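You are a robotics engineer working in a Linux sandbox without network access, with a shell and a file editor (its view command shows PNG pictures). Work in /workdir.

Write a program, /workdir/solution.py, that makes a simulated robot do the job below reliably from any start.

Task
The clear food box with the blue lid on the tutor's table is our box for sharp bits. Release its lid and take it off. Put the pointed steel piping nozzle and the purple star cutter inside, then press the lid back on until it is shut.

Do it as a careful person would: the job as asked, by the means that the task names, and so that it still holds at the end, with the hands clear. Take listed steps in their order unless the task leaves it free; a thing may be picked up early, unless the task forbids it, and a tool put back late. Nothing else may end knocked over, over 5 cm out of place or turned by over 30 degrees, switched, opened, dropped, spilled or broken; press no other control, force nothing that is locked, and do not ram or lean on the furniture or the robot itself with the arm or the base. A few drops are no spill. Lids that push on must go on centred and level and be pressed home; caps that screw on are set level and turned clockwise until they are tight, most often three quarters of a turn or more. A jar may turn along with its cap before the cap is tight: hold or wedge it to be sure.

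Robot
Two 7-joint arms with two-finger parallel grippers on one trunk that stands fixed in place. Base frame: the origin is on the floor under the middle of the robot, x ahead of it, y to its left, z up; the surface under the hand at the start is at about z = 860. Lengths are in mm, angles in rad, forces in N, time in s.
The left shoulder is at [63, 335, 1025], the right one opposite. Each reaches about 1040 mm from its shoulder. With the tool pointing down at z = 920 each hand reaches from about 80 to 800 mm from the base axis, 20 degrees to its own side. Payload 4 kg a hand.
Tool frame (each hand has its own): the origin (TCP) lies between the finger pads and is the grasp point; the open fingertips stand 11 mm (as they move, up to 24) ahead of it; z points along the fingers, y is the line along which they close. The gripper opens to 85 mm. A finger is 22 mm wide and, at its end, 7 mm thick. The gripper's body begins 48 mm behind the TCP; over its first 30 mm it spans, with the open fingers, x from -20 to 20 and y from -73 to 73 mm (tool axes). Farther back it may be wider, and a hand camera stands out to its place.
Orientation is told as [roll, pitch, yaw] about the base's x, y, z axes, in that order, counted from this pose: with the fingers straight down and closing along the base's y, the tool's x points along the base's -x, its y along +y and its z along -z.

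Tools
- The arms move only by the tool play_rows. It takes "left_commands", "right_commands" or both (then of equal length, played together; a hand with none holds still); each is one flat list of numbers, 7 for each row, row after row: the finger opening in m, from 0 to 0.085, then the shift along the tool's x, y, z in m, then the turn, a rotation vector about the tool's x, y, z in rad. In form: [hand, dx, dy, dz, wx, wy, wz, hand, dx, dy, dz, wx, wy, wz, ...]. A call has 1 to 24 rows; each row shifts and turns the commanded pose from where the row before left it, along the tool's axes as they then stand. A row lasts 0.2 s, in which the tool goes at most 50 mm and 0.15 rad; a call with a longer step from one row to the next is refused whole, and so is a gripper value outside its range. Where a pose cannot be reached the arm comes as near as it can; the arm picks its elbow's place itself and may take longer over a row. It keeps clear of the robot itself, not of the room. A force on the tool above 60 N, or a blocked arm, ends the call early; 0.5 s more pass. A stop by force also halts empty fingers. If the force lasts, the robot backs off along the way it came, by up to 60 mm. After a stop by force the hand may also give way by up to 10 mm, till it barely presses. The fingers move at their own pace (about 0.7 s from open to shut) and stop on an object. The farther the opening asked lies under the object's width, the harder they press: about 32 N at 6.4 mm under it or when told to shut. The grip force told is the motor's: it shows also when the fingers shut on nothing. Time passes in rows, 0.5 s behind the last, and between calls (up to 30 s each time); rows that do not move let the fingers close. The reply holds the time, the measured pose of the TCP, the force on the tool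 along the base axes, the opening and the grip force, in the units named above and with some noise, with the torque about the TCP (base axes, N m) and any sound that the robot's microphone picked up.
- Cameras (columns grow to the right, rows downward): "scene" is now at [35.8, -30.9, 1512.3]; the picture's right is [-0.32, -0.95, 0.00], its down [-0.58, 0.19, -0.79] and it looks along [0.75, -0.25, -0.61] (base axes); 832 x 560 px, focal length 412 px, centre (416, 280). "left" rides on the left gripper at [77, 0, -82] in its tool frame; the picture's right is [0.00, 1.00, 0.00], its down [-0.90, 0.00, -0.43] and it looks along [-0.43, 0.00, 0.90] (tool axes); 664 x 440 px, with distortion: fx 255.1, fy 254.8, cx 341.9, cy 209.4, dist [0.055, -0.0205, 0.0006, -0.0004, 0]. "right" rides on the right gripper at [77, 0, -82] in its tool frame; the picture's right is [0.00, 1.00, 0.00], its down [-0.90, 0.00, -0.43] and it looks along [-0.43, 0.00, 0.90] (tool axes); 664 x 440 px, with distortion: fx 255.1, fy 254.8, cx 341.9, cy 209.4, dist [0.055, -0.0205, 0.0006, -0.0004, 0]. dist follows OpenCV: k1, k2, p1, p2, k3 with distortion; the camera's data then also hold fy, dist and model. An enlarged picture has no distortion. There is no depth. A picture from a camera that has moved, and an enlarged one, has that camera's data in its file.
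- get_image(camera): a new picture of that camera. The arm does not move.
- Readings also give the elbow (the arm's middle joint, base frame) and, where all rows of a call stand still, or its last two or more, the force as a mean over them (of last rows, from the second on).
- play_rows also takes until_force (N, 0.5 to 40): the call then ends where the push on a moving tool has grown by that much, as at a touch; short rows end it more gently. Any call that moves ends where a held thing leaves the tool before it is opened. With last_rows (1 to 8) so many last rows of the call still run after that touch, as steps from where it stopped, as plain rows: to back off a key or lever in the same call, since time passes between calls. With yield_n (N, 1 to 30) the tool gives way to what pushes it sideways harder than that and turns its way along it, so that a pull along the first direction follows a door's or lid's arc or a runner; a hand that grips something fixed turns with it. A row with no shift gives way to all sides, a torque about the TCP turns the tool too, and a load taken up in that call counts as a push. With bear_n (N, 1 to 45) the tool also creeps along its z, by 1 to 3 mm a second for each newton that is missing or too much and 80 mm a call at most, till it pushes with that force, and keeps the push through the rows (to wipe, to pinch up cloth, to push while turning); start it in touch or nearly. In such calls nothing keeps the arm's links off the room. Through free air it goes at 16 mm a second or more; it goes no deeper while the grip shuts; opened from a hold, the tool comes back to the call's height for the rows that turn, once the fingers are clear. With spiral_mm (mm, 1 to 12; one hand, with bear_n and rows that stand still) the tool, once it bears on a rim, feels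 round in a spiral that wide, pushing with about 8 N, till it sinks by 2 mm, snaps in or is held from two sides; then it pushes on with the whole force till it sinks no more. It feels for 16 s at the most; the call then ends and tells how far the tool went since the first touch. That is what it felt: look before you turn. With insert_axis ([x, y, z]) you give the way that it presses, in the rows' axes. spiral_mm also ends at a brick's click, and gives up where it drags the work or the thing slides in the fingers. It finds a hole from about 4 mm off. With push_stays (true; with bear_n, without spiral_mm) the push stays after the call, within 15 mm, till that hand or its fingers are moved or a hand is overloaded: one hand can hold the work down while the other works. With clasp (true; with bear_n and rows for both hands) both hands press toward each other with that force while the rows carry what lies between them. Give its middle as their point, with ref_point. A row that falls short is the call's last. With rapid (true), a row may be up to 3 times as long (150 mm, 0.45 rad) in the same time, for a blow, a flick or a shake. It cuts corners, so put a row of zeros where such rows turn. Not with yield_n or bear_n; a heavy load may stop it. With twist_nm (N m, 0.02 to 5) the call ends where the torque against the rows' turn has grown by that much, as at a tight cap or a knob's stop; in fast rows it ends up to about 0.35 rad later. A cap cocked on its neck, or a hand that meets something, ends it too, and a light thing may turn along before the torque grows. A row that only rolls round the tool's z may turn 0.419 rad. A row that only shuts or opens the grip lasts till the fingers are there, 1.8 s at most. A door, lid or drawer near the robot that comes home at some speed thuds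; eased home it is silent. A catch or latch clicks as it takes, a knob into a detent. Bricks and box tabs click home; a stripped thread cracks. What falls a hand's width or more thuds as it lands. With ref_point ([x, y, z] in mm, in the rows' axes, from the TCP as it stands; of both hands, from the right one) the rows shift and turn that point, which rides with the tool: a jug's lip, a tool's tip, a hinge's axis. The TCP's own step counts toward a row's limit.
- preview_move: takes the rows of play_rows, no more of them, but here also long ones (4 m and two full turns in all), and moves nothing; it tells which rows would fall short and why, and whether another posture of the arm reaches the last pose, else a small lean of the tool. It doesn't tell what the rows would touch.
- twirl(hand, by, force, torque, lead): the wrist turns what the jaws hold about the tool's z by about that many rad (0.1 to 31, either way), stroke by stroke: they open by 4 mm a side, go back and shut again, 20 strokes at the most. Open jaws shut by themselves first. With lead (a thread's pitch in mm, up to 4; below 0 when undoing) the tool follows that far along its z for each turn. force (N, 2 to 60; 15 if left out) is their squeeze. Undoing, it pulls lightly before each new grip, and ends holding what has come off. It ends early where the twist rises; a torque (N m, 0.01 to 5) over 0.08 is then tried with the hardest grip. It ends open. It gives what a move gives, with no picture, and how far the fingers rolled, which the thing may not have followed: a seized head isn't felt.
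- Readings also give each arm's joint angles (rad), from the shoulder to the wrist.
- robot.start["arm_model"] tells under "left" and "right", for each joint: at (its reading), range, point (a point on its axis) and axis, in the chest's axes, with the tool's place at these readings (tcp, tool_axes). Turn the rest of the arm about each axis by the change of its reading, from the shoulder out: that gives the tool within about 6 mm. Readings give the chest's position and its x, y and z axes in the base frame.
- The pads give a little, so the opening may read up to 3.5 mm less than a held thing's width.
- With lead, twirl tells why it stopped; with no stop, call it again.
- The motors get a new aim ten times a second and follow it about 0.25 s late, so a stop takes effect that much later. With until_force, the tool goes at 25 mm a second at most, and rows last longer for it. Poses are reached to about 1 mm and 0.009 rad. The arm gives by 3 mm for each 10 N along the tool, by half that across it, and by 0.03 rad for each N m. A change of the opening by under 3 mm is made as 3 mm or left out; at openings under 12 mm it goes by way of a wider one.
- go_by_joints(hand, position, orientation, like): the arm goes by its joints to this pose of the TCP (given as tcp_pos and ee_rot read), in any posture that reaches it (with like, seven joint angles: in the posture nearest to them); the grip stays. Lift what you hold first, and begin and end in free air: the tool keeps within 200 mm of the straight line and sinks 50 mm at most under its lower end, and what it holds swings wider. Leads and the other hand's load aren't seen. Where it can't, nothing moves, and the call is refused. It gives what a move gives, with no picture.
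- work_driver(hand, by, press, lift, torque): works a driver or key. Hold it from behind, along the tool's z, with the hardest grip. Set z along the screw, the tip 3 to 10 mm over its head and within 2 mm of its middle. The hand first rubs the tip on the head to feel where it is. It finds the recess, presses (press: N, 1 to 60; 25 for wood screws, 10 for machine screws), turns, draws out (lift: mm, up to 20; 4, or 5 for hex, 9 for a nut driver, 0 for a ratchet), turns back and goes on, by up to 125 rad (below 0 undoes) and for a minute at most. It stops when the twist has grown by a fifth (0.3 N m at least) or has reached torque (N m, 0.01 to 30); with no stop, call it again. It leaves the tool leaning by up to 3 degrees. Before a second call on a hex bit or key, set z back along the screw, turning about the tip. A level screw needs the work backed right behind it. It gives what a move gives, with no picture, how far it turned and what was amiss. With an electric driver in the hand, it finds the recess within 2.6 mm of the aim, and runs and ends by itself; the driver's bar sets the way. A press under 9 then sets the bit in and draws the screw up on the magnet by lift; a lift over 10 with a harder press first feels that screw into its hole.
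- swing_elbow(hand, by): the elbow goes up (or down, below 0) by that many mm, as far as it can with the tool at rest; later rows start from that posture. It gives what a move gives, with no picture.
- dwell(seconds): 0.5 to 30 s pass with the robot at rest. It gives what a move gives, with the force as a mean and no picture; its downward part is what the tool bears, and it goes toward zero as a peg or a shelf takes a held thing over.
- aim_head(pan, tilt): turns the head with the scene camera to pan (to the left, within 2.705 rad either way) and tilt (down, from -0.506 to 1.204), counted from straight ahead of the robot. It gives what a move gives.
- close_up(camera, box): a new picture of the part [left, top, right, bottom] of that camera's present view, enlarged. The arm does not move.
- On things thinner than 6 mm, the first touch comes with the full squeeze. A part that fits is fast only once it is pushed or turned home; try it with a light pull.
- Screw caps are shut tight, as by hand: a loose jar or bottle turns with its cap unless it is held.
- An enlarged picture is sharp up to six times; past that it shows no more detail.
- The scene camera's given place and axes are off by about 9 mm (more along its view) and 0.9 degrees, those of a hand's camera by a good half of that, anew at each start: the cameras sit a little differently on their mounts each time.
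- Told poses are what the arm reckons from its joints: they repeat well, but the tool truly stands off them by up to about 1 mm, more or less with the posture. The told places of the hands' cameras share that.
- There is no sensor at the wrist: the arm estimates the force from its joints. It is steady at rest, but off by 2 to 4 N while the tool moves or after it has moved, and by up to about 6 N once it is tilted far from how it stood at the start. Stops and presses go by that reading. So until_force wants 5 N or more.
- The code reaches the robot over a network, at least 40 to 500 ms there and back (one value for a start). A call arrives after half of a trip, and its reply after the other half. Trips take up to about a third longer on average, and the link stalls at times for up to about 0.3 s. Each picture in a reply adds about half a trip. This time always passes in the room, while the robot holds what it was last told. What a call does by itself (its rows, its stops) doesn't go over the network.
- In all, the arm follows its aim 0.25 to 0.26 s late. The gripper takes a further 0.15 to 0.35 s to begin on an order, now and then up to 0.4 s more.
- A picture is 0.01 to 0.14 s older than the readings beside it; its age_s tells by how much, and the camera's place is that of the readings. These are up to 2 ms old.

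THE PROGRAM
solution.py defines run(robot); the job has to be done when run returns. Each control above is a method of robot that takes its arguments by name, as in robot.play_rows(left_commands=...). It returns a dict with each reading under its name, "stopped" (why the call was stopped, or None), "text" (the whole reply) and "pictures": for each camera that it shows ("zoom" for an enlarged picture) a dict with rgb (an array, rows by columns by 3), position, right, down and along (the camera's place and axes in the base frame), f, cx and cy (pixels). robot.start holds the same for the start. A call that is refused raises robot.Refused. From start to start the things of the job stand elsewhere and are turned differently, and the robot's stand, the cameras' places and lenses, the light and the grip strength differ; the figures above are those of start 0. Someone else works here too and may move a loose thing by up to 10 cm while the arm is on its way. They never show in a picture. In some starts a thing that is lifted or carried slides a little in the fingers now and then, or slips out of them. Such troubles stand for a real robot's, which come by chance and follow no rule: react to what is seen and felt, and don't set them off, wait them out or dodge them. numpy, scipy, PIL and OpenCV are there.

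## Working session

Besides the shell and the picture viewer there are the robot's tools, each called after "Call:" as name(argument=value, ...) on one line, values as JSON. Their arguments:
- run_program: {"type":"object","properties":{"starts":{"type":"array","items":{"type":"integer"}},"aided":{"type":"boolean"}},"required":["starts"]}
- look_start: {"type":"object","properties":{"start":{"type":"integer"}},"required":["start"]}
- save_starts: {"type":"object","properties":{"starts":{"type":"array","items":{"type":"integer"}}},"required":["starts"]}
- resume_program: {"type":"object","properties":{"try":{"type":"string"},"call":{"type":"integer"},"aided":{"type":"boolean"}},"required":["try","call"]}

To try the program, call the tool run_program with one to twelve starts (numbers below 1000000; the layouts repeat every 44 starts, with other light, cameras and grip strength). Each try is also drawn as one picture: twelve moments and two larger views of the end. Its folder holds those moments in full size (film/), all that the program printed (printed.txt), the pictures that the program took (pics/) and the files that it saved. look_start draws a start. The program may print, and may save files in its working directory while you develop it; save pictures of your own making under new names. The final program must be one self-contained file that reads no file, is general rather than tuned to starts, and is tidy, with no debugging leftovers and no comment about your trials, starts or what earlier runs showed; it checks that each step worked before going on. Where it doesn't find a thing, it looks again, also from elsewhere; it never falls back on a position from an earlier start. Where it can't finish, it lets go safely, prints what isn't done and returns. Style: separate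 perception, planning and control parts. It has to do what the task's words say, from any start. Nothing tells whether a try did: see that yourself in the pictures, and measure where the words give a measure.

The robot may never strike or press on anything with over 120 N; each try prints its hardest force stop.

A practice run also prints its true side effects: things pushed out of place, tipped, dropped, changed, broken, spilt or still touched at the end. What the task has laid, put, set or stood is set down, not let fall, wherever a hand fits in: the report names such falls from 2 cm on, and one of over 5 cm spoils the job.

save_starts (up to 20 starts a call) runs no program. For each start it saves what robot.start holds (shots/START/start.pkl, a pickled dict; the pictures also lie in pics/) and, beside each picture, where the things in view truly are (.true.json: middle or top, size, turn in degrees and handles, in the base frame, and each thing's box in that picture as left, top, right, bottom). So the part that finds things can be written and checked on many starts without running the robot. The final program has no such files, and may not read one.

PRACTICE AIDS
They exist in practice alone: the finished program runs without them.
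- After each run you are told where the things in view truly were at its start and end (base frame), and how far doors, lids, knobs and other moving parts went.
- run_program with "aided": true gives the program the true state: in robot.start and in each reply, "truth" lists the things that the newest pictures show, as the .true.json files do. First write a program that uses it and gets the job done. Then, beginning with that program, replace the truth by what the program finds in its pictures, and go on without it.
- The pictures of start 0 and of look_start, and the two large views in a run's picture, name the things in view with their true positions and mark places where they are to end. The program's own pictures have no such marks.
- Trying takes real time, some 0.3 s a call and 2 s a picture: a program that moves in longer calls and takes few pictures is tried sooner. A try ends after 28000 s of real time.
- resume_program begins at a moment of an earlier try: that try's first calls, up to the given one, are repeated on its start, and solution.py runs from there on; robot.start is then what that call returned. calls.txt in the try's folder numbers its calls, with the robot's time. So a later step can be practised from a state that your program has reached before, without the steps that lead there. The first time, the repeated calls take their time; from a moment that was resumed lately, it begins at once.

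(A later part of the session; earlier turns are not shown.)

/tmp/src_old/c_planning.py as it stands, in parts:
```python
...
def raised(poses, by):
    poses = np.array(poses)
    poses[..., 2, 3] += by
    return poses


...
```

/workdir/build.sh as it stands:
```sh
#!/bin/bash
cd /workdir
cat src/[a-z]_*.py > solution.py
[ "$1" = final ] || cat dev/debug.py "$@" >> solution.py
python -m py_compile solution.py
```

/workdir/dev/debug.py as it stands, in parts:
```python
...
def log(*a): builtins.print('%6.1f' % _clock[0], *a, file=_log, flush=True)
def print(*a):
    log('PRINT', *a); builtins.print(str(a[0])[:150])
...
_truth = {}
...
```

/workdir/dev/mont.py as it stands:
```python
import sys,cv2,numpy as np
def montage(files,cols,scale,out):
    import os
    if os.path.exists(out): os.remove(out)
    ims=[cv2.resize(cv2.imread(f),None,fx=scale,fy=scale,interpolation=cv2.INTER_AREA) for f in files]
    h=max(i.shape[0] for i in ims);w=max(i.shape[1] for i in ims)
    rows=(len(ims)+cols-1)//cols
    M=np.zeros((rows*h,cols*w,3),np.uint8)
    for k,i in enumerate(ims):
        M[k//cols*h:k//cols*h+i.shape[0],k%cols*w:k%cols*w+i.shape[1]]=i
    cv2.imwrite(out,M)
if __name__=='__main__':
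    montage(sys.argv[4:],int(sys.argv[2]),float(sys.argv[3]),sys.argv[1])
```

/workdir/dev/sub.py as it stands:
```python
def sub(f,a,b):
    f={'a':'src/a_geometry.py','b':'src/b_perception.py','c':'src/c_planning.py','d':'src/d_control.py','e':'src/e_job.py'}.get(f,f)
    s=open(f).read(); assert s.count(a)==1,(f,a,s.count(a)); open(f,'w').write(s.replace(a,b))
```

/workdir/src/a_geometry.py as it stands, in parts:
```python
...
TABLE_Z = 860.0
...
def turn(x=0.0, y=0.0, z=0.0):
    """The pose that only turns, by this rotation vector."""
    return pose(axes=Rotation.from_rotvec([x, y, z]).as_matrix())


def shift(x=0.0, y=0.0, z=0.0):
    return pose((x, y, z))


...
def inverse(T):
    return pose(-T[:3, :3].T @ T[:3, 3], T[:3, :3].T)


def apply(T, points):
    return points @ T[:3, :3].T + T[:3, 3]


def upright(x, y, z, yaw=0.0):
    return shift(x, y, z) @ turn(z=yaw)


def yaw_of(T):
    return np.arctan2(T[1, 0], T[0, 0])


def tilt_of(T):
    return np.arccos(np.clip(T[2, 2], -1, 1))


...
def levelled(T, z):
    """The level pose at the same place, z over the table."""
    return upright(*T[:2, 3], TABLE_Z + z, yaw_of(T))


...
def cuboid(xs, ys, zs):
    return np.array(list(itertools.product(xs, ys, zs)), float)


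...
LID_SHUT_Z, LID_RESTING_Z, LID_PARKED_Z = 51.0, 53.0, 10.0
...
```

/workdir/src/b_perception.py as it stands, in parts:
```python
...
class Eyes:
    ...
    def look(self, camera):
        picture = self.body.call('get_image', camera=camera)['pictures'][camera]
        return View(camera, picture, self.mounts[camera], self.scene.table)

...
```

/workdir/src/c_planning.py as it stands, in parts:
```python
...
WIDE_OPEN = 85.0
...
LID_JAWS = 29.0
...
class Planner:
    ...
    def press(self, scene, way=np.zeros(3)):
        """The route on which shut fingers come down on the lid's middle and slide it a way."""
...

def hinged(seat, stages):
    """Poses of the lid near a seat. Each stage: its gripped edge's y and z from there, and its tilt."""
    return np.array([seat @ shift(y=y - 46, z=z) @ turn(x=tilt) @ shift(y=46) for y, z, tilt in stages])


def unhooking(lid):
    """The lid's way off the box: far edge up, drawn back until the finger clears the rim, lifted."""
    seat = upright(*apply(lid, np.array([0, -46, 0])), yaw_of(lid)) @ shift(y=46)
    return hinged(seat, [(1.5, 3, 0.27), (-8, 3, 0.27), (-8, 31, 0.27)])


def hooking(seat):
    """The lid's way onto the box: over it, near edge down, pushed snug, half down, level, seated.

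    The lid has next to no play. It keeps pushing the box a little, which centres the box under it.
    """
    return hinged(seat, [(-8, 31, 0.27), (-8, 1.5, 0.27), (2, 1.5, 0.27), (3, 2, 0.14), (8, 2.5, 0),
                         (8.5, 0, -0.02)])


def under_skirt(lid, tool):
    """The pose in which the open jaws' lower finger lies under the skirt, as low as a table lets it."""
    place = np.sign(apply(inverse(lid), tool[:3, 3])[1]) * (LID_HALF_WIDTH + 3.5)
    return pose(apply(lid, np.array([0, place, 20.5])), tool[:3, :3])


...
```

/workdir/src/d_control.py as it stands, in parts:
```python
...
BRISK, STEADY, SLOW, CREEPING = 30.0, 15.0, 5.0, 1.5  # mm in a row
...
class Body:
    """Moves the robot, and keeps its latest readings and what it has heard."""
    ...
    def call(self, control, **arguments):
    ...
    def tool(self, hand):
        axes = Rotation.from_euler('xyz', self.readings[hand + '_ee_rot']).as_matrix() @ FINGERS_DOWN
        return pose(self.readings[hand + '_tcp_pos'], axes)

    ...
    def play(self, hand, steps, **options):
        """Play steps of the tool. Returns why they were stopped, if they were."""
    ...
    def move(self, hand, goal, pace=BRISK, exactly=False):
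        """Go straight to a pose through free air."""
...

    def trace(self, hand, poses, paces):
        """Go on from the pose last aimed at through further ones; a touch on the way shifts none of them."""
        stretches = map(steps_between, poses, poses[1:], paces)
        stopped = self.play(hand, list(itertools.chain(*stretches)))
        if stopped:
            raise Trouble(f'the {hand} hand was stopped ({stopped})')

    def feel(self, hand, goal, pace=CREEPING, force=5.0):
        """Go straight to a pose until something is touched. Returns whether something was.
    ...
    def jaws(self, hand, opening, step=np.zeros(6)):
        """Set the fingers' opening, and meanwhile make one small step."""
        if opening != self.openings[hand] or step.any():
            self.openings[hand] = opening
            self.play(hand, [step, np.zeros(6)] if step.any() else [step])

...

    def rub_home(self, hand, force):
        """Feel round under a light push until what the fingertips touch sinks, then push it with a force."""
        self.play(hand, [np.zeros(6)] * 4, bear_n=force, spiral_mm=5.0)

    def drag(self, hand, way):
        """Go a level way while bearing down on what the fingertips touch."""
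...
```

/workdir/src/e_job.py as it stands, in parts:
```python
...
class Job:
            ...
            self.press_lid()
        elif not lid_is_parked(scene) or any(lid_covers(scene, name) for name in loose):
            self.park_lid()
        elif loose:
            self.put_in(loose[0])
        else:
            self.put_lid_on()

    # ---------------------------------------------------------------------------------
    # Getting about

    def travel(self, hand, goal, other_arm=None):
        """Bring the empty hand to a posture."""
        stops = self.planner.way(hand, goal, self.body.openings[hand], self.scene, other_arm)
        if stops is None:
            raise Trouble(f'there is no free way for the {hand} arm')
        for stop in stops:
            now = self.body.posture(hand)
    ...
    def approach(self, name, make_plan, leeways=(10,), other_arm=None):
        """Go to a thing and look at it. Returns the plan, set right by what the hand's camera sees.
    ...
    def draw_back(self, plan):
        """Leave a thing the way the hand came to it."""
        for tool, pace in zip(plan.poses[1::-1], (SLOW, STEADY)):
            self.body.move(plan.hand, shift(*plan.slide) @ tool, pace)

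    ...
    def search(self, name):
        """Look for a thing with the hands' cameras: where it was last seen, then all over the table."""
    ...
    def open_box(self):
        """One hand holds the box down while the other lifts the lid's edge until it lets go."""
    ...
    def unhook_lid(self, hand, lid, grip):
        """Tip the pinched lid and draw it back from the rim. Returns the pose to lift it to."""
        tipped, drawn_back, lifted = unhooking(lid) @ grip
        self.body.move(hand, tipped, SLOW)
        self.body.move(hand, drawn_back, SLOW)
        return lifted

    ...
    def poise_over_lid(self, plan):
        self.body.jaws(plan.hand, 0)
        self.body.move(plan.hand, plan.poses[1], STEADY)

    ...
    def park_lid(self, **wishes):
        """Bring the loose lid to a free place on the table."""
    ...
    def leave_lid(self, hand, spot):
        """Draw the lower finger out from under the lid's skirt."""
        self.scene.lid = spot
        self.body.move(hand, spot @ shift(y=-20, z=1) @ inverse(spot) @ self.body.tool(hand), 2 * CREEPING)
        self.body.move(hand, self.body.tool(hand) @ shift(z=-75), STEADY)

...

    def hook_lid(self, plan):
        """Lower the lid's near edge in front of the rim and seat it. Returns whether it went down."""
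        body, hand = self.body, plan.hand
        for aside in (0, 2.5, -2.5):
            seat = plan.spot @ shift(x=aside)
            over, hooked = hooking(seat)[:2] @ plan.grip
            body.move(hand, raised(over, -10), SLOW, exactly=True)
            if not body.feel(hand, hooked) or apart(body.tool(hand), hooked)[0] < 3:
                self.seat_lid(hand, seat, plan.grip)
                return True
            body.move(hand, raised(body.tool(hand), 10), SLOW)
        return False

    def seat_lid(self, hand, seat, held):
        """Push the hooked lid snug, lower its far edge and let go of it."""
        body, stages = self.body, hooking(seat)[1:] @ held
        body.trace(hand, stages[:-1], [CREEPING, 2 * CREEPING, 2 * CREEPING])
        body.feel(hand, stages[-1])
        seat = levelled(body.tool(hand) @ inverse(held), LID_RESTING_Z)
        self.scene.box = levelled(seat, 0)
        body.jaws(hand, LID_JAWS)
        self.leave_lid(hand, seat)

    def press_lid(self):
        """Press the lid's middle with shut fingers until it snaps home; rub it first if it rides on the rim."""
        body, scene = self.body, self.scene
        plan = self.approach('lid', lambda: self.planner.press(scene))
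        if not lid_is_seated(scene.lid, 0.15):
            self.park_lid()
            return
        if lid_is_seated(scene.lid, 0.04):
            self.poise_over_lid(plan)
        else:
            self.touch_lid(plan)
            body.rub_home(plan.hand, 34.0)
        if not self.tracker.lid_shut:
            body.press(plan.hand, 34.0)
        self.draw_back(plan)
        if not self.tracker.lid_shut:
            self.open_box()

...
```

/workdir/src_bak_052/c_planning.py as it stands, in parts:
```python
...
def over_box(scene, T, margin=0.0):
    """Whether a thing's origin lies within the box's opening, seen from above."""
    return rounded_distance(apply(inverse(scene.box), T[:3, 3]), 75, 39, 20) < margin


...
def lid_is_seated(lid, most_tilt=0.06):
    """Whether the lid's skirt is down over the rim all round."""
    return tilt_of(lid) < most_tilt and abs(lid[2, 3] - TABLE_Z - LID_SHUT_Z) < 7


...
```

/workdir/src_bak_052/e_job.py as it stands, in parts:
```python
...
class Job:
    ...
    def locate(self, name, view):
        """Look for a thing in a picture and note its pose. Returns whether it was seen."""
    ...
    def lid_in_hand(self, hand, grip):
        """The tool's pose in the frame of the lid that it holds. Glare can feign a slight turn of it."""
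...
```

```bash
cd /workdir; cat > dev/rigsum.py <<'EOF'
import sys,glob,re,collections,numpy as np
rows=[]
for f in sorted(sum((glob.glob('/workdir/runs/%s_*/log.txt'%b) for b in sys.argv[1].split(',')),[])):
    L=open(f).read().split('\n')
    for i,l in enumerate(L):
        m=re.search(r'## trial (\S+) (\S) (\[.*?\])(.*)',l)
        if m:
            nxt=next((x for x in L[i+1:] if '##' in x),'')
            rows.append((f.split('/')[-2],m[1],m[2],eval(m[3]),m[4],'slid' in nxt))
T=collections.defaultdict(collections.Counter)
for r in rows: T[r[1]][r[2]]+=1; T[r[1]]['slid after '+r[2]]+=r[5]
for k,v in sorted(T.items()): print(k,dict(sorted(v.items())))
if len(sys.argv)>2:
    for r in rows:
        if r[1] in sys.argv[2].split(',') and r[2] in sys.argv[3]: print(r[0][4:],*r[1:5],'SLID'*r[5])
EOF
./py dev/rigsum.py 066 low,zig,late,v0 n- | cut -c1-220
```

```text
late {'-': 12, 'Y': 38, 'n': 10, 'slid after -': 1, 'slid after Y': 2, 'slid after n': 6}
low {'-': 10, 'Y': 39, 'n': 10, 'slid after -': 0, 'slid after Y': 2, 'slid after n': 6}
v0 {'-': 5, 'Y': 25, 'n': 28, 'slid after -': 0, 'slid after Y': 2, 'slid after n': 11}
zig {'-': 14, 'Y': 34, 'n': 10, 'slid after -': 0, 'slid after Y': 0, 'slid after n': 7}
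start2000 v0 n [-0.1, 1.1, 2.5, 0.9, 0.5]  lid ([639.0, -19.0, 933.0], 92.0, 5) box ([644.0, -17.0, 891.0], 87.0, 1) moved [-1.0, 14.0] own z 922.7 tilt 3.9 rest 922.1 
start2000 low n [-0.1, 1.1, 2.5, 0.9, 0.5]  lid ([654.0, -19.0, 934.0], 91.0, 4) box ([659.0, -17.0, 891.0], 85.0, 0) moved [-2.0, 14.0] own z 922.5 tilt 2.9 rest 923.6 SLID
start2000 zig n [-0.1, 1.1, 2.5, 0.9, 0.5]  lid ([674.0, -21.0, 927.0], 85.0, 2) box ([675.0, -21.0, 891.0], 85.0, 0) moved [1.0, 14.0] own z 919.6 tilt 2.6 rest 917.2 
start2000 late n [-0.1, 1.1, 2.5, 0.9, 0.5]  lid ([692.0, -24.0, 926.0], 85.0, 2) box ([692.0, -23.0, 891.0], 84.0, 1) moved [-2.0, 15.0] own z 918.2 tilt 2.7 rest 917.3 SLID
start2000 zig - [2.7, -0.6, -0.9, 0.4, -0.5]  
start2000 v0 - [2.7, -0.6, -0.9, 0.4, -0.5]  
start2000 low - [2.7, -0.6, -0.9, 0.4, -0.5]  
start2000 late - [2.7, -0.6, -0.9, 0.4, -0.5]  
start2000 v0 n [1.2, 0.0, 1.0, 0.2, 0.3]  lid ([690.0, -34.0, 929.0], 86.0, 1) box ([695.0, -35.0, 890.0], 84.0, 0) moved [3.0, 13.0] own z 921.5 tilt 2.0 rest 919.5 
start2000 zig - [1.2, 0.0, 1.0, 0.2, 0.3]  
start2000 low - [1.2, 0.0, 1.0, 0.2, 0.3]  
start2000 low n [1.7, -2.1, 1.1, -1.1, 1.1]  lid ([704.0, -44.0, 928.0], 84.0, 3) box ([710.0, -44.0, 890.0], 83.0, 0) moved [2.0, 15.0] own z 919.9 tilt 3.8 rest 915.9 SLID
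start2000 zig n [1.7, -2.1, 1.1, -1.1, 1.1]  lid ([719.0, -51.0, 926.0], 81.0, 4) box ([719.0, -51.0, 892.0], 82.0, 1) moved [4.0, 11.0] own z 917.5 tilt 4.4 rest 915.1 SLID
start2000 v0 n [1.7, -2.1, 1.1, -1.1, 1.1]  lid ([725.0, -56.0, 927.0], 81.0, 4) box ([727.0, -56.0, 890.0], 79.0, 0) moved [3.0, 9.0] own z 919.1 tilt 3.7 rest 916.8 
start2000 v0 n [-0.7, -2.1, -1.4, 1.6, 0.5]  lid ([649.0, -24.0, 929.0], 91.0, 4) box ([655.0, -24.0, 890.0], 88.0, 0) moved [1.0, 11.0] own z 919.3 tilt 2.6 rest 917.7 SLID
start2000 zig - [-0.7, -2.1, -1.4, 1.6, 0.5]  
start2000 late - [2.8, -0.3, -0.9, -1.8, 0.4]  
start2000 v0 - [2.8, -0.3, -0.9, -1.8, 0.4]  
start2000 low - [2.8, -0.3, -0.9, -1.8, 0.4]  
start2000 zig - [2.8, -0.3, -0.9, -1.8, 0.4]  
start2002 low - [3.4, -0.3, -0.2, -0.3, -0.4]  
start2002 v0 n [3.4, -0.3, -0.2, -0.3, -0.4]  lid ([589.0, 33.0, 924.0], 96.0, 4) box ([589.0, 33.0, 890.0], 95.0, 0) moved [0.0, 9.0] own z 914.7 tilt 3.7 rest 913.1 SLID
start2002 late n [3.4, -0.3, -0.2, -0.3, -0.4]  lid ([603.0, 35.0, 925.0], 100.0, 5) box ([604.0, 36.0, 890.0], 99.0, 0) moved [0.0, 14.0] own z 915.3 tilt 3.6 rest 913.7 
start2002 zig - [3.4, -0.3, -0.2, -0.3, -0.4]  
start2002 late - [-2.7, -0.2, -0.3, -0.3, -0.6]  
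start2002 zig n [-2.7, -0.2, -0.3, -0.3, -0.6]  lid ([596.0, 33.0, 931.0], 83.0, 9) box ([600.0, 30.0, 891.0], 87.0, 0) moved [5.0, 17.0] own z 922.0 tilt 9.8 rest 918.4 SLID
start2002 zig n [-2.2, 0.6, 0.3, -1.0, 0.1]  lid ([611.0, 28.0, 924.0], 84.0, 3) box ([611.0, 28.0, 890.0], 84.0, 0) moved [0.0, 10.0] own z 914.3 tilt 4.0 rest 912.2 
start2002 late - [-2.2, 0.6, 0.3, -1.0, 0.1]  SLID
start2002 v0 n [-2.2, 0.6, 0.3, -1.0, 0.1]  lid ([602.0, 32.0, 925.0], 87.0, 3) box ([602.0, 31.0, 891.0], 87.0, 0) moved [0.0, 7.0] own z 914.2 tilt 2.2 rest 914.5 
start2002 v0 n [-1.1, 0.9, -2.3, 0.2, -0.0]  lid ([607.0, 32.0, 941.0], 84.0, 37) box ([623.0, 29.0, 890.0], 85.0, 0) moved [-0.0, 20.0] own z 931.8 tilt 22.5 rest 911.3 SLID
start2002 low - [-1.1, 0.9, -2.3, 0.2, -0.0]  
start2002 v0 n [0.5, 0.0, 0.0, -1.2, 0.6]  lid ([588.0, 32.0, 927.0], 90.0, 5) box ([590.0, 32.0, 891.0], 90.0, 0) moved [0.0, 8.0] own z 918.0 tilt 3.7 rest 913.1 
start2002 v0 n [-1.2, -0.1, 0.8, -0.8, -0.6]  lid ([587.0, 35.0, 940.0], 89.0, 35) box ([603.0, 34.0, 890.0], 90.0, 0) moved [-1.0, 20.0] own z 931.4 tilt 21.7 rest 913.2 SLID
start2003 v0 n [1.2, -0.7, -1.4, -0.7, 0.0]  lid ([637.0, -192.0, 923.0], 89.0, 3) box ([636.0, -192.0, 892.0], 88.0, 3) moved [2.0, 5.0] own z 914.5 tilt 3.4 rest 915.9 
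start2003 zig - [-0.8, 1.3, -1.3, 0.7, -0.6]  
start2003 late - [-0.8, 1.3, -1.3, 0.7, -0.6]  
start2003 low n [-0.8, 1.3, -1.3, 0.7, -0.6]  lid ([645.0, -185.0, 929.0], 91.0, 4) box ([650.0, -185.0, 891.0], 94.0, 0) moved [-0.0, 17.0] own z 921.2 tilt 3.5 rest 919.3 
start2003 v0 n [-0.8, 0.1, 2.0, 1.9, -0.1]  lid ([640.0, -188.0, 929.0], 91.0, 1) box ([641.0, -188.0, 890.0], 92.0, 0) moved [-1.0, 8.0] own z 921.5 tilt 0.7 rest 921.7 
start2003 zig - [-0.8, 0.1, 2.0, 1.9, -0.1]  
start2005 late - [1.7, 3.1, -0.7, -0.1, 0.1]  
start2005 v0 n [0.5, -0.5, -0.6, 1.9, -0.4]  lid ([641.0, -130.0, 936.0], 91.0, 29) box ([656.0, -129.0, 890.0], 92.0, 0) moved [-1.0, 25.0] own z 927.9 tilt 19.8 rest 913.0 SLID
start2005 v0 n [-1.2, 0.9, -0.4, -0.9, 0.8]  lid ([642.0, -130.0, 926.0], 85.0, 6) box ([642.0, -130.0, 891.0], 86.0, 1) moved [-0.0, 10.0] own z 915.9 tilt 5.9 rest 913.4 
start2005 low n [-1.2, 0.9, -0.4, -0.9, 0.8]  lid ([653.0, -131.0, 924.0], 85.0, 3) box ([653.0, -130.0, 891.0], 85.0, 0) moved [-1.0, 10.0] own z 913.8 tilt 1.4 rest 913.6 
start2005 v0 n [3.1, -0.4, -1.2, 1.3, 0.1]  lid ([661.0, -132.0, 931.0], 93.0, 10) box ([668.0, -129.0, 891.0], 86.0, 0) moved [-2.0, 14.0] own z 920.3 tilt 8.7 rest 916.2 SLID
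start2005 late - [3.1, -0.4, -1.2, 1.3, 0.1]  
start2005 zig n [3.1, -0.4, -1.2, 1.3, 0.1]  lid ([678.0, -127.0, 931.0], 96.0, 9) box ([683.0, -124.0, 891.0], 91.0, 0) moved [-5.0, 14.0] own z 920.0 tilt 7.8 rest 917.8 SLID
start2005 low n [3.1, -0.4, -1.2, 1.3, 0.1]  lid ([695.0, -124.0, 931.0], 100.0, 8) box ([699.0, -120.0, 891.0], 95.0, 0) moved [-2.0, 15.0] own z 922.3 tilt 8.6 rest 917.6 SLID
start2005 v0 n [-0.4, 0.1, 0.3, -1.4, 0.4]  lid ([692.0, -122.0, 927.0], 89.0, 5) box ([694.0, -122.0, 890.0], 90.0, 0) moved [1.0, 10.0] own z 918.5 tilt 5.6 rest 913.4 
start2005 zig n [-3.3, -0.2, -0.9, 0.0, 0.3]  lid ([674.0, -128.0, 930.0], 79.0, 8) box ([677.0, -132.0, 890.0], 83.0, 0) moved [4.0, 16.0] own z 921.3 tilt 8.5 rest 918.4 SLID
start2005 low n [-3.3, -0.2, -0.9, 0.0, 0.3]  lid ([691.0, -134.0, 925.0], 79.0, 4) box ([692.0, -134.0, 891.0], 79.0, 0) moved [-2.0, 12.0] own z 913.8 tilt 6.0 rest 913.3 SLID
start2005 late - [-3.3, -0.2, -0.9, 0.0, 0.3]  
start2005 v0 n [-3.3, -0.2, -0.9, 0.0, 0.3]  lid ([700.0, -134.0, 931.0], 70.0, 10) box ([705.0, -138.0, 890.0], 76.0, 0) moved [3.0, 13.0] own z 921.7 tilt 10.3 rest 916.6 SLID
start2005 v0 - [-0.2, -0.1, -0.2, -0.7, -0.0]  
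start2005 zig n [-0.2, -0.1, -0.2, -0.7, -0.0]  lid ([715.0, -142.0, 931.0], 66.0, 9) box ([719.0, -147.0, 891.0], 72.0, 0) moved [5.0, 14.0] own z 922.0 tilt 9.8 rest 916.7 SLID
start2005 low - [-0.2, -0.1, -0.2, -0.7, -0.0]  
start2005 late n [-0.2, -0.1, -0.2, -0.7, -0.0]  lid ([729.0, -148.0, 942.0], 67.0, 41) box ([746.0, -156.0, 890.0], 66.0, 0) moved [0.0, 27.0] own z 928.8 tilt 14.8 rest 912.2 
start2006 zig - [0.1, 1.7, -0.4, -0.1, -0.4]  
start2006 zig n [-1.4, 0.3, 0.2, -2.3, -0.3]  lid ([596.0, -23.0, 937.0], 88.0, 44) box ([625.0, -26.0, 890.0], 89.0, 0) moved [2.0, 35.0] own z 923.1 tilt 17.8 rest 904.7 SLID
start2006 v0 n [1.3, -0.2, -0.2, 1.0, -0.7]  lid ([598.0, -26.0, 922.0], 91.0, 3) box ([599.0, -26.0, 892.0], 91.0, 3) moved [2.0, 9.0] own z 913.5 tilt 1.8 rest 910.1 
start2006 late - [1.3, -0.2, -0.2, 1.0, -0.7]  
start2006 late - [1.7, 1.1, 0.4, 2.4, 0.7]  
start2006 v0 n [1.7, 1.1, 0.4, 2.4, 0.7]  lid ([598.0, -26.0, 940.0], 93.0, 35) box ([616.0, -26.0, 890.0], 91.0, 0) moved [2.0, 26.0] own z 929.7 tilt 20.1 rest 914.2 SLID
start2006 zig - [1.7, 1.1, 0.4, 2.4, 0.7]  
start2006 low - [1.7, 1.1, 0.4, 2.4, 0.7]  
start2006 low - [2.7, -0.8, -0.9, 0.6, -0.0]  
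start2006 late - [2.7, -0.8, -0.9, 0.6, -0.0]  
start2006 v0 - [2.7, -0.8, -0.9, 0.6, -0.0]  
start2006 low n [-2.7, 0.8, -1.0, 0.8, -0.4]  lid ([601.0, -23.0, 925.0], 88.0, 3) box ([601.0, -23.0, 891.0], 89.0, 0) moved [-1.0, 10.0] own z 914.4 tilt 2.1 rest 914.2 
start2006 late n [-2.7, 0.8, -1.0, 0.8, -0.4]  lid ([614.0, -21.0, 924.0], 87.0, 3) box ([615.0, -22.0, 890.0], 87.0, 0) moved [-1.0, 13.0] own z 913.2 tilt 2.1 rest 911.9 SLID
start2006 zig - [-2.7, 0.8, -1.0, 0.8, -0.4]  
start2006 v0 n [-1.4, -0.5, 0.7, 0.9, -0.0]  lid ([608.0, -24.0, 927.0], 90.0, 5) box ([610.0, -24.0, 890.0], 91.0, 0) moved [-0.0, 10.0] own z 918.8 tilt 5.6 rest 914.2 
start2008 late n [1.4, 0.2, -0.4, 1.5, 0.3]  lid ([643.0, -177.0, 933.0], 95.0, 8) box ([648.0, -175.0, 891.0], 89.0, 0) moved [-2.0, 17.0] own z 925.0 tilt 8.1 rest 919.8 SLID
start2008 v0 - [1.4, 0.2, -0.4, 1.5, 0.3]  
start2008 v0 n [0.3, 1.4, 0.2, -1.1, -0.2]  lid ([641.0, -175.0, 929.0], 87.0, 1) box ([644.0, -175.0, 890.0], 88.0, 0) moved [-1.0, 11.0] own z 920.3 tilt 1.0 rest 917.7 
start2008 zig n [1.2, 1.3, -0.4, -0.5, 0.2]  lid ([644.0, -177.0, 929.0], 90.0, 3) box ([645.0, -176.0, 891.0], 90.0, 0) moved [1.0, 11.0] own z 917.8 tilt 3.0 rest 915.3 SLID
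start2008 v0 n [1.2, 1.3, -0.4, -0.5, 0.2]  lid ([640.0, -178.0, 928.0], 90.0, 4) box ([641.0, -177.0, 891.0], 89.0, 2) moved [-0.0, 6.0] own z 916.3 tilt 3.5 rest 913.6 
start2008 late n [0.2, 1.2, 0.9, 0.3, -0.9]  lid ([654.0, -176.0, 928.0], 92.0, 2) box ([655.0, -175.0, 890.0], 91.0, 0) moved [-1.0, 12.0] own z 916.1 tilt 2.4 rest 914.1 SLID
start2008 low n [0.2, 1.2, 0.9, 0.3, -0.9]  lid ([666.0, -175.0, 928.0], 92.0, 4) box ([667.0, -175.0, 891.0], 92.0, 0) moved [0.0, 11.0] own z 919.8 tilt 3.8 rest 915.1 
start2008 v0 n [-0.5, 0.2, 0.7, 0.3, 0.6]  lid ([638.0, -176.0, 929.0], 89.0, 1) box ([641.0, -176.0, 890.0], 89.0, 0) moved [-0.0, 9.0] own z 920.0 tilt 1.7 rest 918.8 
start2008 late n [-2.1, -1.0, 0.3, 0.7, -0.2]  lid ([653.0, -172.0, 927.0], 90.0, 6) box ([656.0, -171.0, 890.0], 91.0, 0) moved [-4.0, 15.0] own z 918.7 tilt 6.2 rest 914.3 SLID
start2008 zig n [-2.1, -1.0, 0.3, 0.7, -0.2]  lid ([649.0, -173.0, 924.0], 88.0, 1) box ([648.0, -172.0, 890.0], 88.0, 0) moved [-3.0, 9.0] own z 914.3 tilt 1.3 rest 912.9 
start2008 v0 n [-2.1, -1.0, 0.3, 0.7, -0.2]  lid ([658.0, -172.0, 927.0], 89.0, 5) box ([660.0, -172.0, 890.0], 90.0, 0) moved [-1.0, 9.0] own z 917.7 tilt 3.4 rest 914.4 
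start2008 low n [-0.5, -2.4, -0.2, -0.6, -0.2]  lid ([650.0, -170.0, 932.0], 89.0, 30) box ([674.0, -170.0, 890.0], 90.0, 0) moved [-5.0, 29.0] own z 911.0 tilt 7.8 rest 903.8 SLID
start31022 v0 n [0.4, -0.9, 1.6, 1.1, -0.3]  lid ([689.0, 112.0, 928.0], 92.0, 3) box ([691.0, 112.0, 890.0], 93.0, 0) moved [-1.0, 9.0] own z 918.8 tilt 3.4 rest 916.1 
start31022 late n [2.5, -1.0, 0.3, 0.6, 0.3]  lid ([697.0, 110.0, 927.0], 92.0, 3) box ([698.0, 110.0, 890.0], 91.0, 0) moved [2.0, 14.0] own z 918.5 tilt 3.2 rest 915.2 SLID
start31022 v0 n [2.5, -1.0, 0.3, 0.6, 0.3]  lid ([690.0, 109.0, 933.0], 95.0, 7) box ([696.0, 111.0, 891.0], 89.0, 0) moved [1.0, 13.0] own z 924.4 tilt 6.8 rest 921.2 SLID
start31022 v0 n [1.7, 2.5, 0.3, -1.4, 0.2]  lid ([697.0, 109.0, 928.0], 90.0, 3) box ([699.0, 109.0, 890.0], 90.0, 0) moved [2.0, 13.0] own z 918.5 tilt 3.3 rest 915.5 
start31022 zig - [1.6, 0.8, -0.4, 1.6, 0.1]  
start31022 v0 n [2.5, -1.5, -0.1, 1.2, 0.6]  lid ([686.0, 111.0, 944.0], 94.0, 40) box ([706.0, 113.0, 890.0], 96.0, 0) moved [-0.0, 23.0] own z 932.6 tilt 19.9 rest 913.3 SLID
start31022 low - [2.5, -1.5, -0.1, 1.2, 0.6]  
start31022 zig - [2.5, -1.5, -0.1, 1.2, 0.6]  
start31022 late n [2.5, -1.5, -0.1, 1.2, 0.6]  lid ([720.0, 112.0, 932.0], 102.0, 7) box ([724.0, 115.0, 892.0], 97.0, 1) moved [-2.0, 18.0] own z 923.6 tilt 8.1 rest 920.3 
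start456789 zig - [-1.7, -0.0, -1.0, -0.9, 0.2]  
start456789 late n [-1.7, -0.0, -1.0, -0.9, 0.2]  lid ([649.0, -120.0, 928.0], 90.0, 9) box ([654.0, -121.0, 890.0], 94.0, 0) moved [-1.0, 19.0] own z 918.6 tilt 8.3 rest 913.0 
start456789 low n [-1.7, -0.0, -1.0, -0.9, 0.2]  lid ([643.0, -123.0, 938.0], 88.0, 32) box ([661.0, -127.0, 890.0], 87.0, 0) moved [2.0, 27.0] own z 925.4 tilt 18.0 rest 912.1 SLID
start456789 late - [-0.9, 2.3, -0.1, -1.9, 0.3]  
start456789 zig - [-0.9, 2.3, -0.1, -1.9, 0.3]  
start456789 low - [-0.9, 2.3, -0.1, -1.9, 0.3]  
start456789 v0 n [-0.9, 2.3, -0.1, -1.9, 0.3]  lid ([673.0, -117.0, 933.0], 85.0, 34) box ([704.0, -123.0, 890.0], 88.0, 0) moved [1.0, 40.0] own z 921.9 tilt 22.5 rest 905.4 SLID
```

```bash
cd /workdir; cat > /tmp/x.py <<'EOF'
def _run(robot):
    b=Body(robot); b.call('get_image',camera='left'); b.call('get_image',camera='scene'); print(str(_truth.get('box'))+str(_truth.get('lid'))); print(str(b.readings['left_tcp_pos'])+str(b.readings['left_ee_rot']))
EOF
./build.sh /tmp/x.py; ./py dev/mont.py /tmp/m1.png 2 1 runs/063_start2008/pics/{253_left,262_left,245_zoom,275_scene}.png
```

```text
(no output)
```

Call:
resume_program(try="063_start2008", call=229, aided=true)

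```text
start 2008: the program ran to its end; ended at 405 s after 2 calls; force stops 0; side effects: food box/cap is still touched; picture: runs/067_start2008/film.png
truly, at the start (base frame, mm): food box middle [630.0, -178.0, 890.0], turned 90.0 degrees; used piping nozzle middle [479.0, 168.0, 881.0], turned 133.0 degrees; star cookie cutter middle [736.0, -301.0, 870.0], turned -52.0 degrees; right tutor socket switch middle [272.0, 77.0, 931.0], turned to -7.0 degrees (shut -7.0, open 7.0); left tutor socket switch middle [272.0, 33.0, 931.0], turned to -7.0 degrees (shut -7.0, open 7.0); plain cookie middle [410.0, -328.0, 864.0], turned 90.0 degrees; lid middle [630.0, -178.0, 919.0], turned 90.0 degrees; two-tier marbled cake middle [525.0, 435.0, 991.0], turned 90.0 degrees
truly, at the end (base frame, mm): food box middle [649.0, -137.0, 890.0], turned 90.0 degrees; used piping nozzle middle [648.0, -91.0, 885.0], turned 144.0 degrees; star cookie cutter middle [644.0, -149.0, 874.0], turned -72.0 degrees; lid middle [627.0, -137.0, 957.0], turned 89.0 degrees; plain cookie middle [410.0, -328.0, 864.0], turned 90.0 degrees; left tutor socket switch middle [272.0, 33.0, 931.0], turned to -7.0 degrees (shut -7.0, open 7.0); right tutor socket switch middle [272.0, 77.0, 931.0], turned to -7.0 degrees (shut -7.0, open 7.0)
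truly, parts that move: right tutor socket switch turns from -7 (shut) to 7 (open) degrees: -7 at the start, -7 to -7 on the way, -7 at the end; left tutor socket switch turns from -7 (shut) to 7 (open) degrees: -7 at the start, -7 to -7 on the way, -7 at the end
([649.0, -137.0, 890.0], 90.0, 0, 0)([627.0, -137.0, 957.0], 89.0, 6, 0)
[573.0, -136.9, 957.2][-1.239, -0.005, 1.597]
```

View /tmp/m1.png

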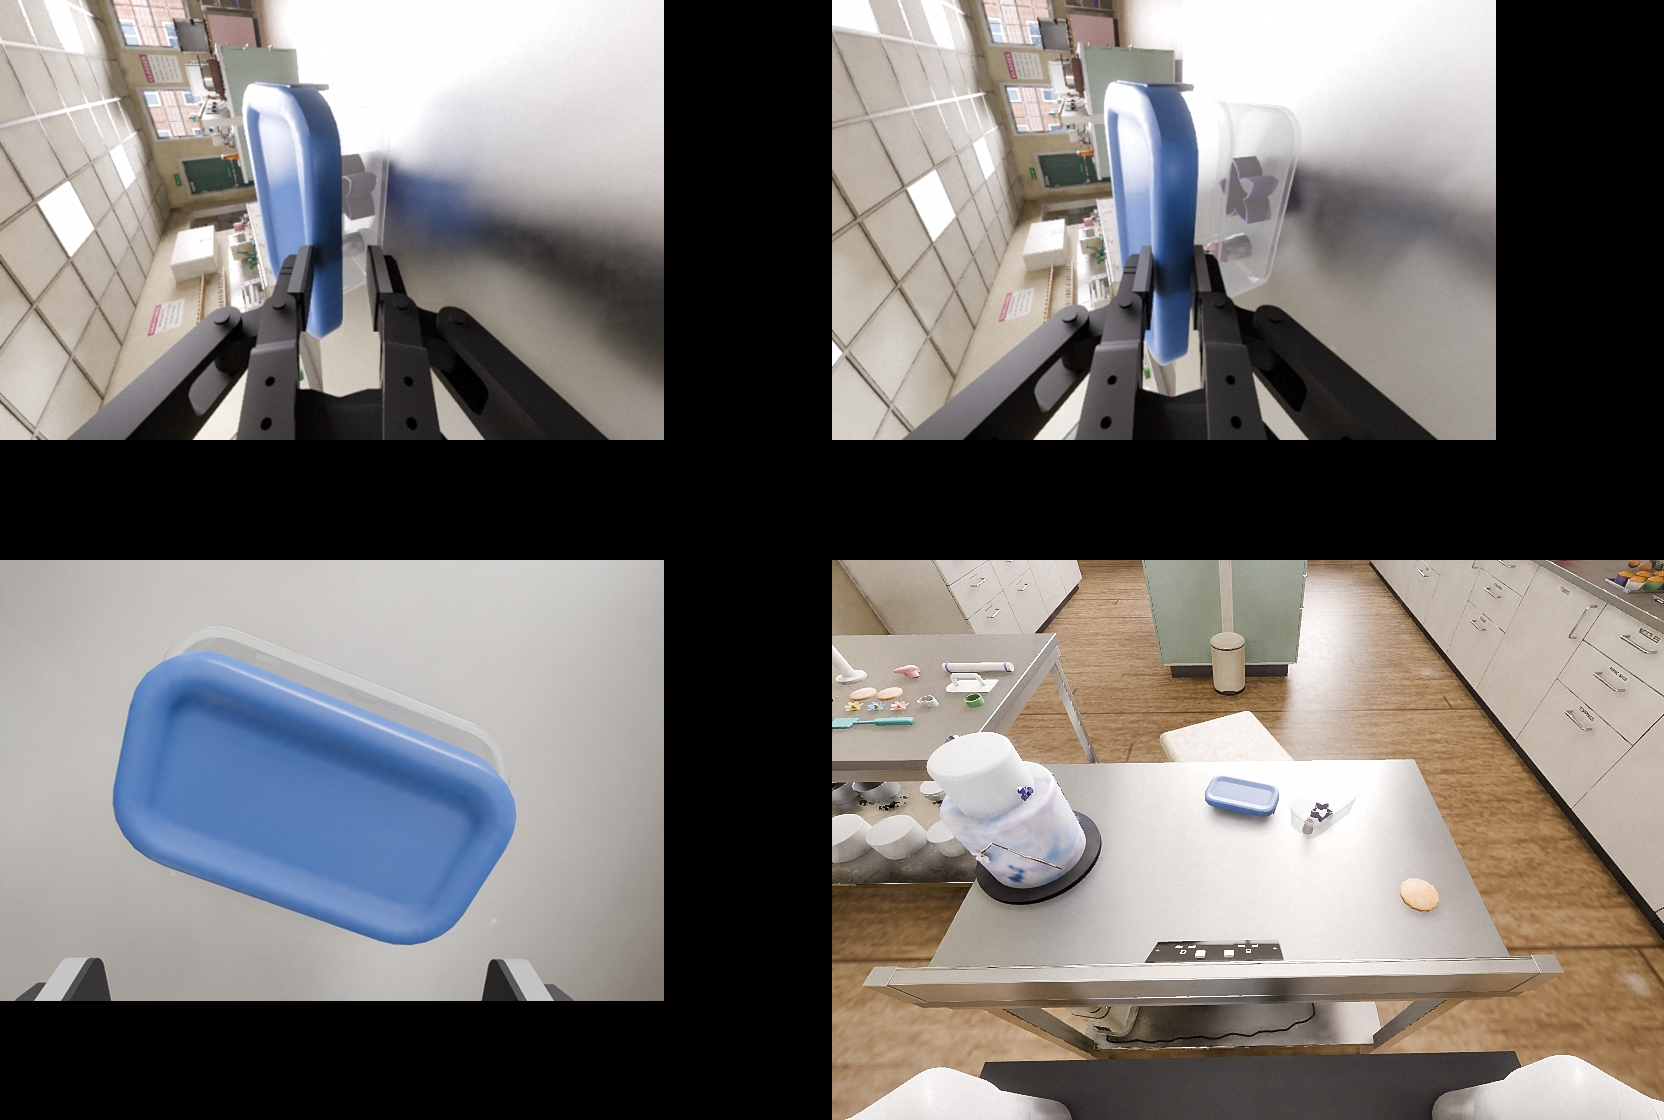

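```bash
cd /workdir; cat > /tmp/st.py <<'EOF'
import glob,re,numpy as np,collections
D=collections.defaultdict(list)
for f in glob.glob('/workdir/runs/0[3-6]*/log.txt'):
    for l in open(f):
        m=re.match(r' *([\d.]+)  =  lid (\w+) \((\S+) (\S+) (\S+) y\S+ t(\S+)\)  truth \(\[(\S+), (\S+), (\S+)\], \S+, (\d+), (\d+)\)',l)
        if m and abs(float(m[1])-int(m[11]))<8 and float(m[6])>0 and 919.5<float(m[9])<935:
            key=('head' if m[2]=='scene' else 'hand','rest' if float(m[9])<=921 and int(m[10])<=1 else 'off')
            D[key].append((float(m[5])-860,float(m[6]),float(m[9])-868,int(m[10])))
for k,v in sorted(D.items()):
    v=np.array(v); print(k,len(v),'z',np.percentile(v[:,0],[0,2,10,50,90,98,100]).round(1),'tilt',np.percentile(v[:,1],[0,2,10,50,90,98,100]).round(1))
print(sorted(set(map(tuple,np.round(D['hand','off']).astype(int).tolist()))))
EOF
./py /tmp/st.py; grep -n "lid_is_seated\|hooking(" src/*.py dev/jobsim.py | cut -c1-170; sed -n '/^def fit_lid/,/^def /p' src/b_perception.py; grep -n "^ANYHOW\|^UNTURNED\|^ON_A_LEVEL" src/b_perception.py
```

```text
('hand', 'off') 115 z [18.9 36.6 53.9 57.3 62.  62.1 63. ] tilt [ 3.3  3.5  3.8  9.3 21.  22.1 22.7]
('hand', 'rest') 128 z [-68.1  50.5  51.4  51.8  52.3  52.8  53. ] tilt [ 0.1  0.2  0.4  0.7  1.3  1.7 21.4]
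('head', 'off') 45 z [54.6 55.3 55.5 57.5 67.4 73.7 74.7] tilt [ 2.1  3.4  3.6  9.  19.9 22.  22. ]
('head', 'rest') 110 z [43.4 43.9 47.6 51.9 59.2 63.2 70. ] tilt [0.1 0.1 0.2 0.4 2.9 3.5 3.9]
[(19, 11, 57, 11), (36, 21, 60, 176), (37, 20, 60, 176), (37, 21, 60, 176), (37, 22, 60, 176), (44, 20, 60, 176), (53, 14, 58, 13), (55, 4, 56, 4), (55, 5, 56, 4), (55, 9, 57, 11), (55, 9, 58, 9), (55, 10, 57, 11), (55, 12, 60, 11), (55, 13, 60, 11), (56, 3, 57, 4), (56, 4, 56, 4), (56, 5, 57, 6), (56, 6, 57, 6), (56, 8, 57, 10), (56, 9, 57, 11), (56, 9, 58, 9), (56, 10, 57, 10), (56, 10, 57, 11), (56, 12, 56, 13), (56, 12, 57, 11), (56, 12, 57, 12), (56, 13, 56, 13), (56, 13, 60, 11), (57, 8, 58, 9), (57, 9, 57, 8), (57, 9, 57, 9), (57, 9, 58, 9), (57, 10, 57, 9), (57, 10, 57, 10), (57, 12, 57, 12), (57, 12, 58, 13), (57, 22, 58, 22), (58, 6, 61, 7), (58, 9, 57, 8), (58, 9, 57, 9), (58, 9, 57, 10), (58, 10, 58, 9), (58, 22, 58, 22), (58, 23, 58, 22), (59, 8, 60, 9), (59, 9, 60, 9), (59, 10, 60, 10), (59, 10, 60, 11), (59, 11, 60, 10), (60, 8, 61, 7), (60, 9, 60, 9), (60, 10, 60, 10), (60, 10, 60, 11), (60, 12, 60, 11), (61, 4, 60, 176), (61, 8, 61, 7), (61, 15, 63, 15), (62, 3, 60, 176), (62, 4, 60, 176), (62, 9, 62, 10), (62, 10, 62, 10), (62, 11, 62, 10), (62, 14, 61, 14), (62, 15, 61, 14), (62, 17, 62, 17), (63, 16, 63, 15)]
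src/a_geometry.py:236:def lid_is_seated(lid, most_tilt=0.06):
src/b_perception.py:564:        if name == 'lid' and (self.lid_shut or lid_is_seated(found)):
src/c_planning.py:297:        places[:, :, :2] = hooking(spots)[:2].swapaxes(0, 1)[:, None] @ grips.ways[:, 2:3]
src/c_planning.py:441:        routes = np.array([[tool @ shift(z=-80), tool @ shift(z=-45), tool, *(unhooking(seat) @ grip)]
src/c_planning.py:573:def unhooking(lid):
src/c_planning.py:579:def hooking(seat):
src/e_job.py:48:        if self.tracker.lid_shut or loose and lid_is_seated(scene.lid):
src/e_job.py:256:        tipped, drawn_back, lifted = unhooking(lid) @ grip
src/e_job.py:406:            over, hooked = hooking(seat)[:2] @ plan.grip
src/e_job.py:416:        body, stages = self.body, hooking(seat)[1:] @ held
src/e_job.py:428:        if not lid_is_seated(scene.lid, 0.15):
src/e_job.py:431:        if lid_is_seated(scene.lid, 0.04):
dev/jobsim.py:74:        for T in hooking(seat)[2:]@held: s.body.move(hand,T)
def fit_lid(view, guess, freedom):
    """Glare may pale the lid and the table may look bluish, so the fit is tried in several ways."""
    blueness = cv2.GaussianBlur(np.maximum(view.rgb[..., 2] - view.rgb[..., 0], -3), (0, 0), 0.7)
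    pale, deep = (level * np.tanh(blueness / level) for level in (22, 60))
    samples = partial(outline_samples, view, LID_SHAPE, covers=LID_FLAPS)
    roughs = [fit_outline(view, image, samples, guess, freedom, reach).pose
              for image, reach in ((pale, 12.0), (deep, 12.0), (pale, 4.0))]
    return max((fit_outline(view, deep, samples, rough, freedom, 2.0) for rough in roughs),
               key=lambda sighting: sighting.support)


def on_level(sighting, z):
234:ON_A_LEVEL = np.array([100, 100, 1e-3, 1e-5, 1e-5, 1.0])
235:ANYHOW = np.array([100, 100, 20, 0.15, 0.15, 1.0])
236:UNTURNED = np.array([100, 100, 20, 0.15, 0.15, 1e-5])
```

```bash
cd /workdir; cat > /tmp/ed.py <<'EOF'
from sub import sub
import re
sub('a', '''def lid_is_seated(lid, most_tilt=0.06):
    """Whether the lid's skirt is down over the rim all round."""
    return tilt_of(lid) < most_tilt and abs(lid[2, 3] - TABLE_Z - LID_SHUT_Z) < 7
''', '''def lid_is_seated(lid):
    """Whether the lid's skirt is down over the rim all round."""
    return tilt_of(lid) < 0.045 and abs(lid[2, 3] - TABLE_Z - LID_SHUT_Z) < 3.5


def lid_is_aloft(lid):
    """Whether the lid lies so high and so flat that only the box can be under it."""
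    return tilt_of(lid) < 0.2 and lid[2, 3] > TABLE_Z + LID_SHUT_Z - 10


def held_up(lid, meant):
    """By how much a corner of the lid stands higher than it is meant to."""
    corners = cuboid([-75, 75], [-46, 46], [0])
    return (apply(lid, corners) - apply(meant, corners))[:, 2].max()
''')
sub('b', '''        if name == 'lid' and (self.lid_shut or lid_is_seated(found)):
            self.scene.box = levelled(found, 0)
        return True
''', '''        if name == 'lid' and self.shows_box(found):
            self.scene.box = levelled(found, 0)
        return True

    def shows_box(self, lid):
        """Whether the lid's place is the best that is known of the box's."""
        return self.lid_shut or lid_is_seated(lid) or lid_is_aloft(lid) and not over_box(self.scene, lid)
''')
s=open('/workdir/src/c_planning.py').read()
a=s.index('def hinged(seat, stages):'); b=s.index('def under_skirt')
s=s[:a]+'''def hinged(seat, stages):
    """Poses of the lid near a seat. Each stage: its gripped edge's x, y and z from there, and its tilt."""
    return np.array([seat @ shift(x, y - 46, z) @ turn(x=tilt) @ shift(y=46) for x, y, z, tilt in stages])


def unhooking(lid):
    """The lid's way off the box: far edge up, drawn back until the finger clears the rim, lifted."""
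    seat = upright(*apply(lid, np.array([0, -46, 0])), yaw_of(lid)) @ shift(y=46)
    return hinged(seat, [(0, 1.5, 3, 0.27), (0, -12, 3, 0.27), (0, -12, 31, 0.27)])


def hooking(seat):
    """The lid's way to the box: over it, and with its near edge down in front of the rim."""
    return hinged(seat, [(0, -8, 31, 0.27), (0, -8, 0.3, 0.27)])


def seating(seat, side):
    """The hooked lid's way down: pushed snug, far edge half down, nearly level.

    The lid has next to no play. It keeps pushing the box a little, which centres the box under it.
    """
    return hinged(seat, [(0, -2, 0.3, 0.27), (0, 5, 0.3, 0.27), (0, 6.5, 0.3, 0.14), (0, 10, 0.5, 0.015)])


'''+s[b:]
open('/workdir/src/c_planning.py','w').write(s)
sub('c','hooking(spots)[:2].swapaxes','hooking(spots).swapaxes')
s=open('/workdir/src/e_job.py').read()
a=s.index('    def hook_lid(self, plan):'); b=s.index('    # ---------------------------------------------------------------------------------\n    # The sharp bits')
s=s[:a]+'''    def hook_lid(self, plan):
        """Lower the lid's near edge in front of the rim and seat it. Returns whether it went down."""
        body, hand, held = self.body, plan.hand, plan.grip
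        for aside in (0, 2.5, -2.5):
            seat = plan.spot @ shift(x=aside)
            over, hooked = hooking(seat)
            body.move(hand, raised(over, -10) @ held, SLOW, exactly=True)
            body.feel(hand, hooked @ held)
            held = self.tracker.lid_in_hand(hand, held)
            if held_up(body.tool(hand) @ inverse(held), hooked) < 3.5:
                return self.seat_lid(hand, seat, held)
            body.move(hand, raised(body.tool(hand), 15), SLOW)
        return False

    def seat_lid(self, hand, seat, held):
        """Lower the hooked lid's far edge, anew while it is seen to ride on the rim. Returns whether it is down."""
        body, pushed = self.body, np.zeros(3)
        for side in (1, -1, 1):
            stages = seating(shift(*pushed) @ seat, side)
            body.trace(hand, stages @ held, CREEPING)
            held = self.tracker.lid_in_hand(hand, held)
            lid = body.tool(hand) @ inverse(held)
            self.scene.box = levelled(lid, 0)
            if held_up(lid, stages[-1]) < 3:
                self.settle_lid(hand, levelled(lid, LID_RESTING_Z), held, pushed)
                return True
            pushed = (stages[-1] - seat)[:3, 3] * [1, 1, 0]
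        body.move(hand, self.unhook_lid(hand, lid, held), SLOW)
        return False

    def settle_lid(self, hand, seat, held, pushed):
        """Draw the box back by the lid as far as further tries have pushed it, and let go."""
        body, seat = self.body, shift(*-pushed) @ seat
        body.move(hand, raised(seat, 1) @ held, 2 * CREEPING)
        body.feel(hand, raised(seat, -0.5) @ held)
        self.scene.box = levelled(seat, 0)
        body.jaws(hand, LID_JAWS)
        self.leave_lid(hand, levelled(body.tool(hand) @ inverse(held), LID_RESTING_Z))

    def press_lid(self):
        """Press the seated lid's middle with shut fingers until it snaps home. A lid that does not comes off."""
        body, scene = self.body, self.scene
        plan = self.approach('lid', lambda: self.planner.press(scene))
        if lid_is_seated(scene.lid):
            self.poise_over_lid(plan)
            body.press(plan.hand, 34.0)
            self.draw_back(plan)
            if self.tracker.lid_shut:
                return
            body.jaws(plan.hand, WIDE_OPEN)
            self.tracker.locate('lid', self.eyes.look(plan.hand))
        if lid_is_seated(scene.lid):
            self.open_box()
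        else:
            self.park_lid()

'''+s[b:]
open('/workdir/src/e_job.py','w').write(s)
sub('d','''    def trace(self, hand, poses, paces):
        """Go on from the pose last aimed at through further ones; a touch on the way shifts none of them."""
        stretches = map(steps_between, poses, poses[1:], paces)
''','''    def trace(self, hand, poses, pace):
        """Go through several poses without a halt."""
        stretches = map(partial(steps_between, pace=pace), [self.tool(hand), *poses], poses)
''')
sub('d','''    def rub_home(self, hand, force):
        """Feel round under a light push until what the fingertips touch sinks, then push it with a force."""
        self.play(hand, [np.zeros(6)] * 4, bear_n=force, spiral_mm=5.0)

''','')
EOF
./py /tmp/ed.py; grep -n "trace(" src/*.py; grep -n "def test\|touch on the way" -r src dev/*.py | head
```

```text
src/d_control.py:72:    def trace(self, hand, poses, pace):
src/e_job.py:420:            body.trace(hand, stages @ held, CREEPING)
```

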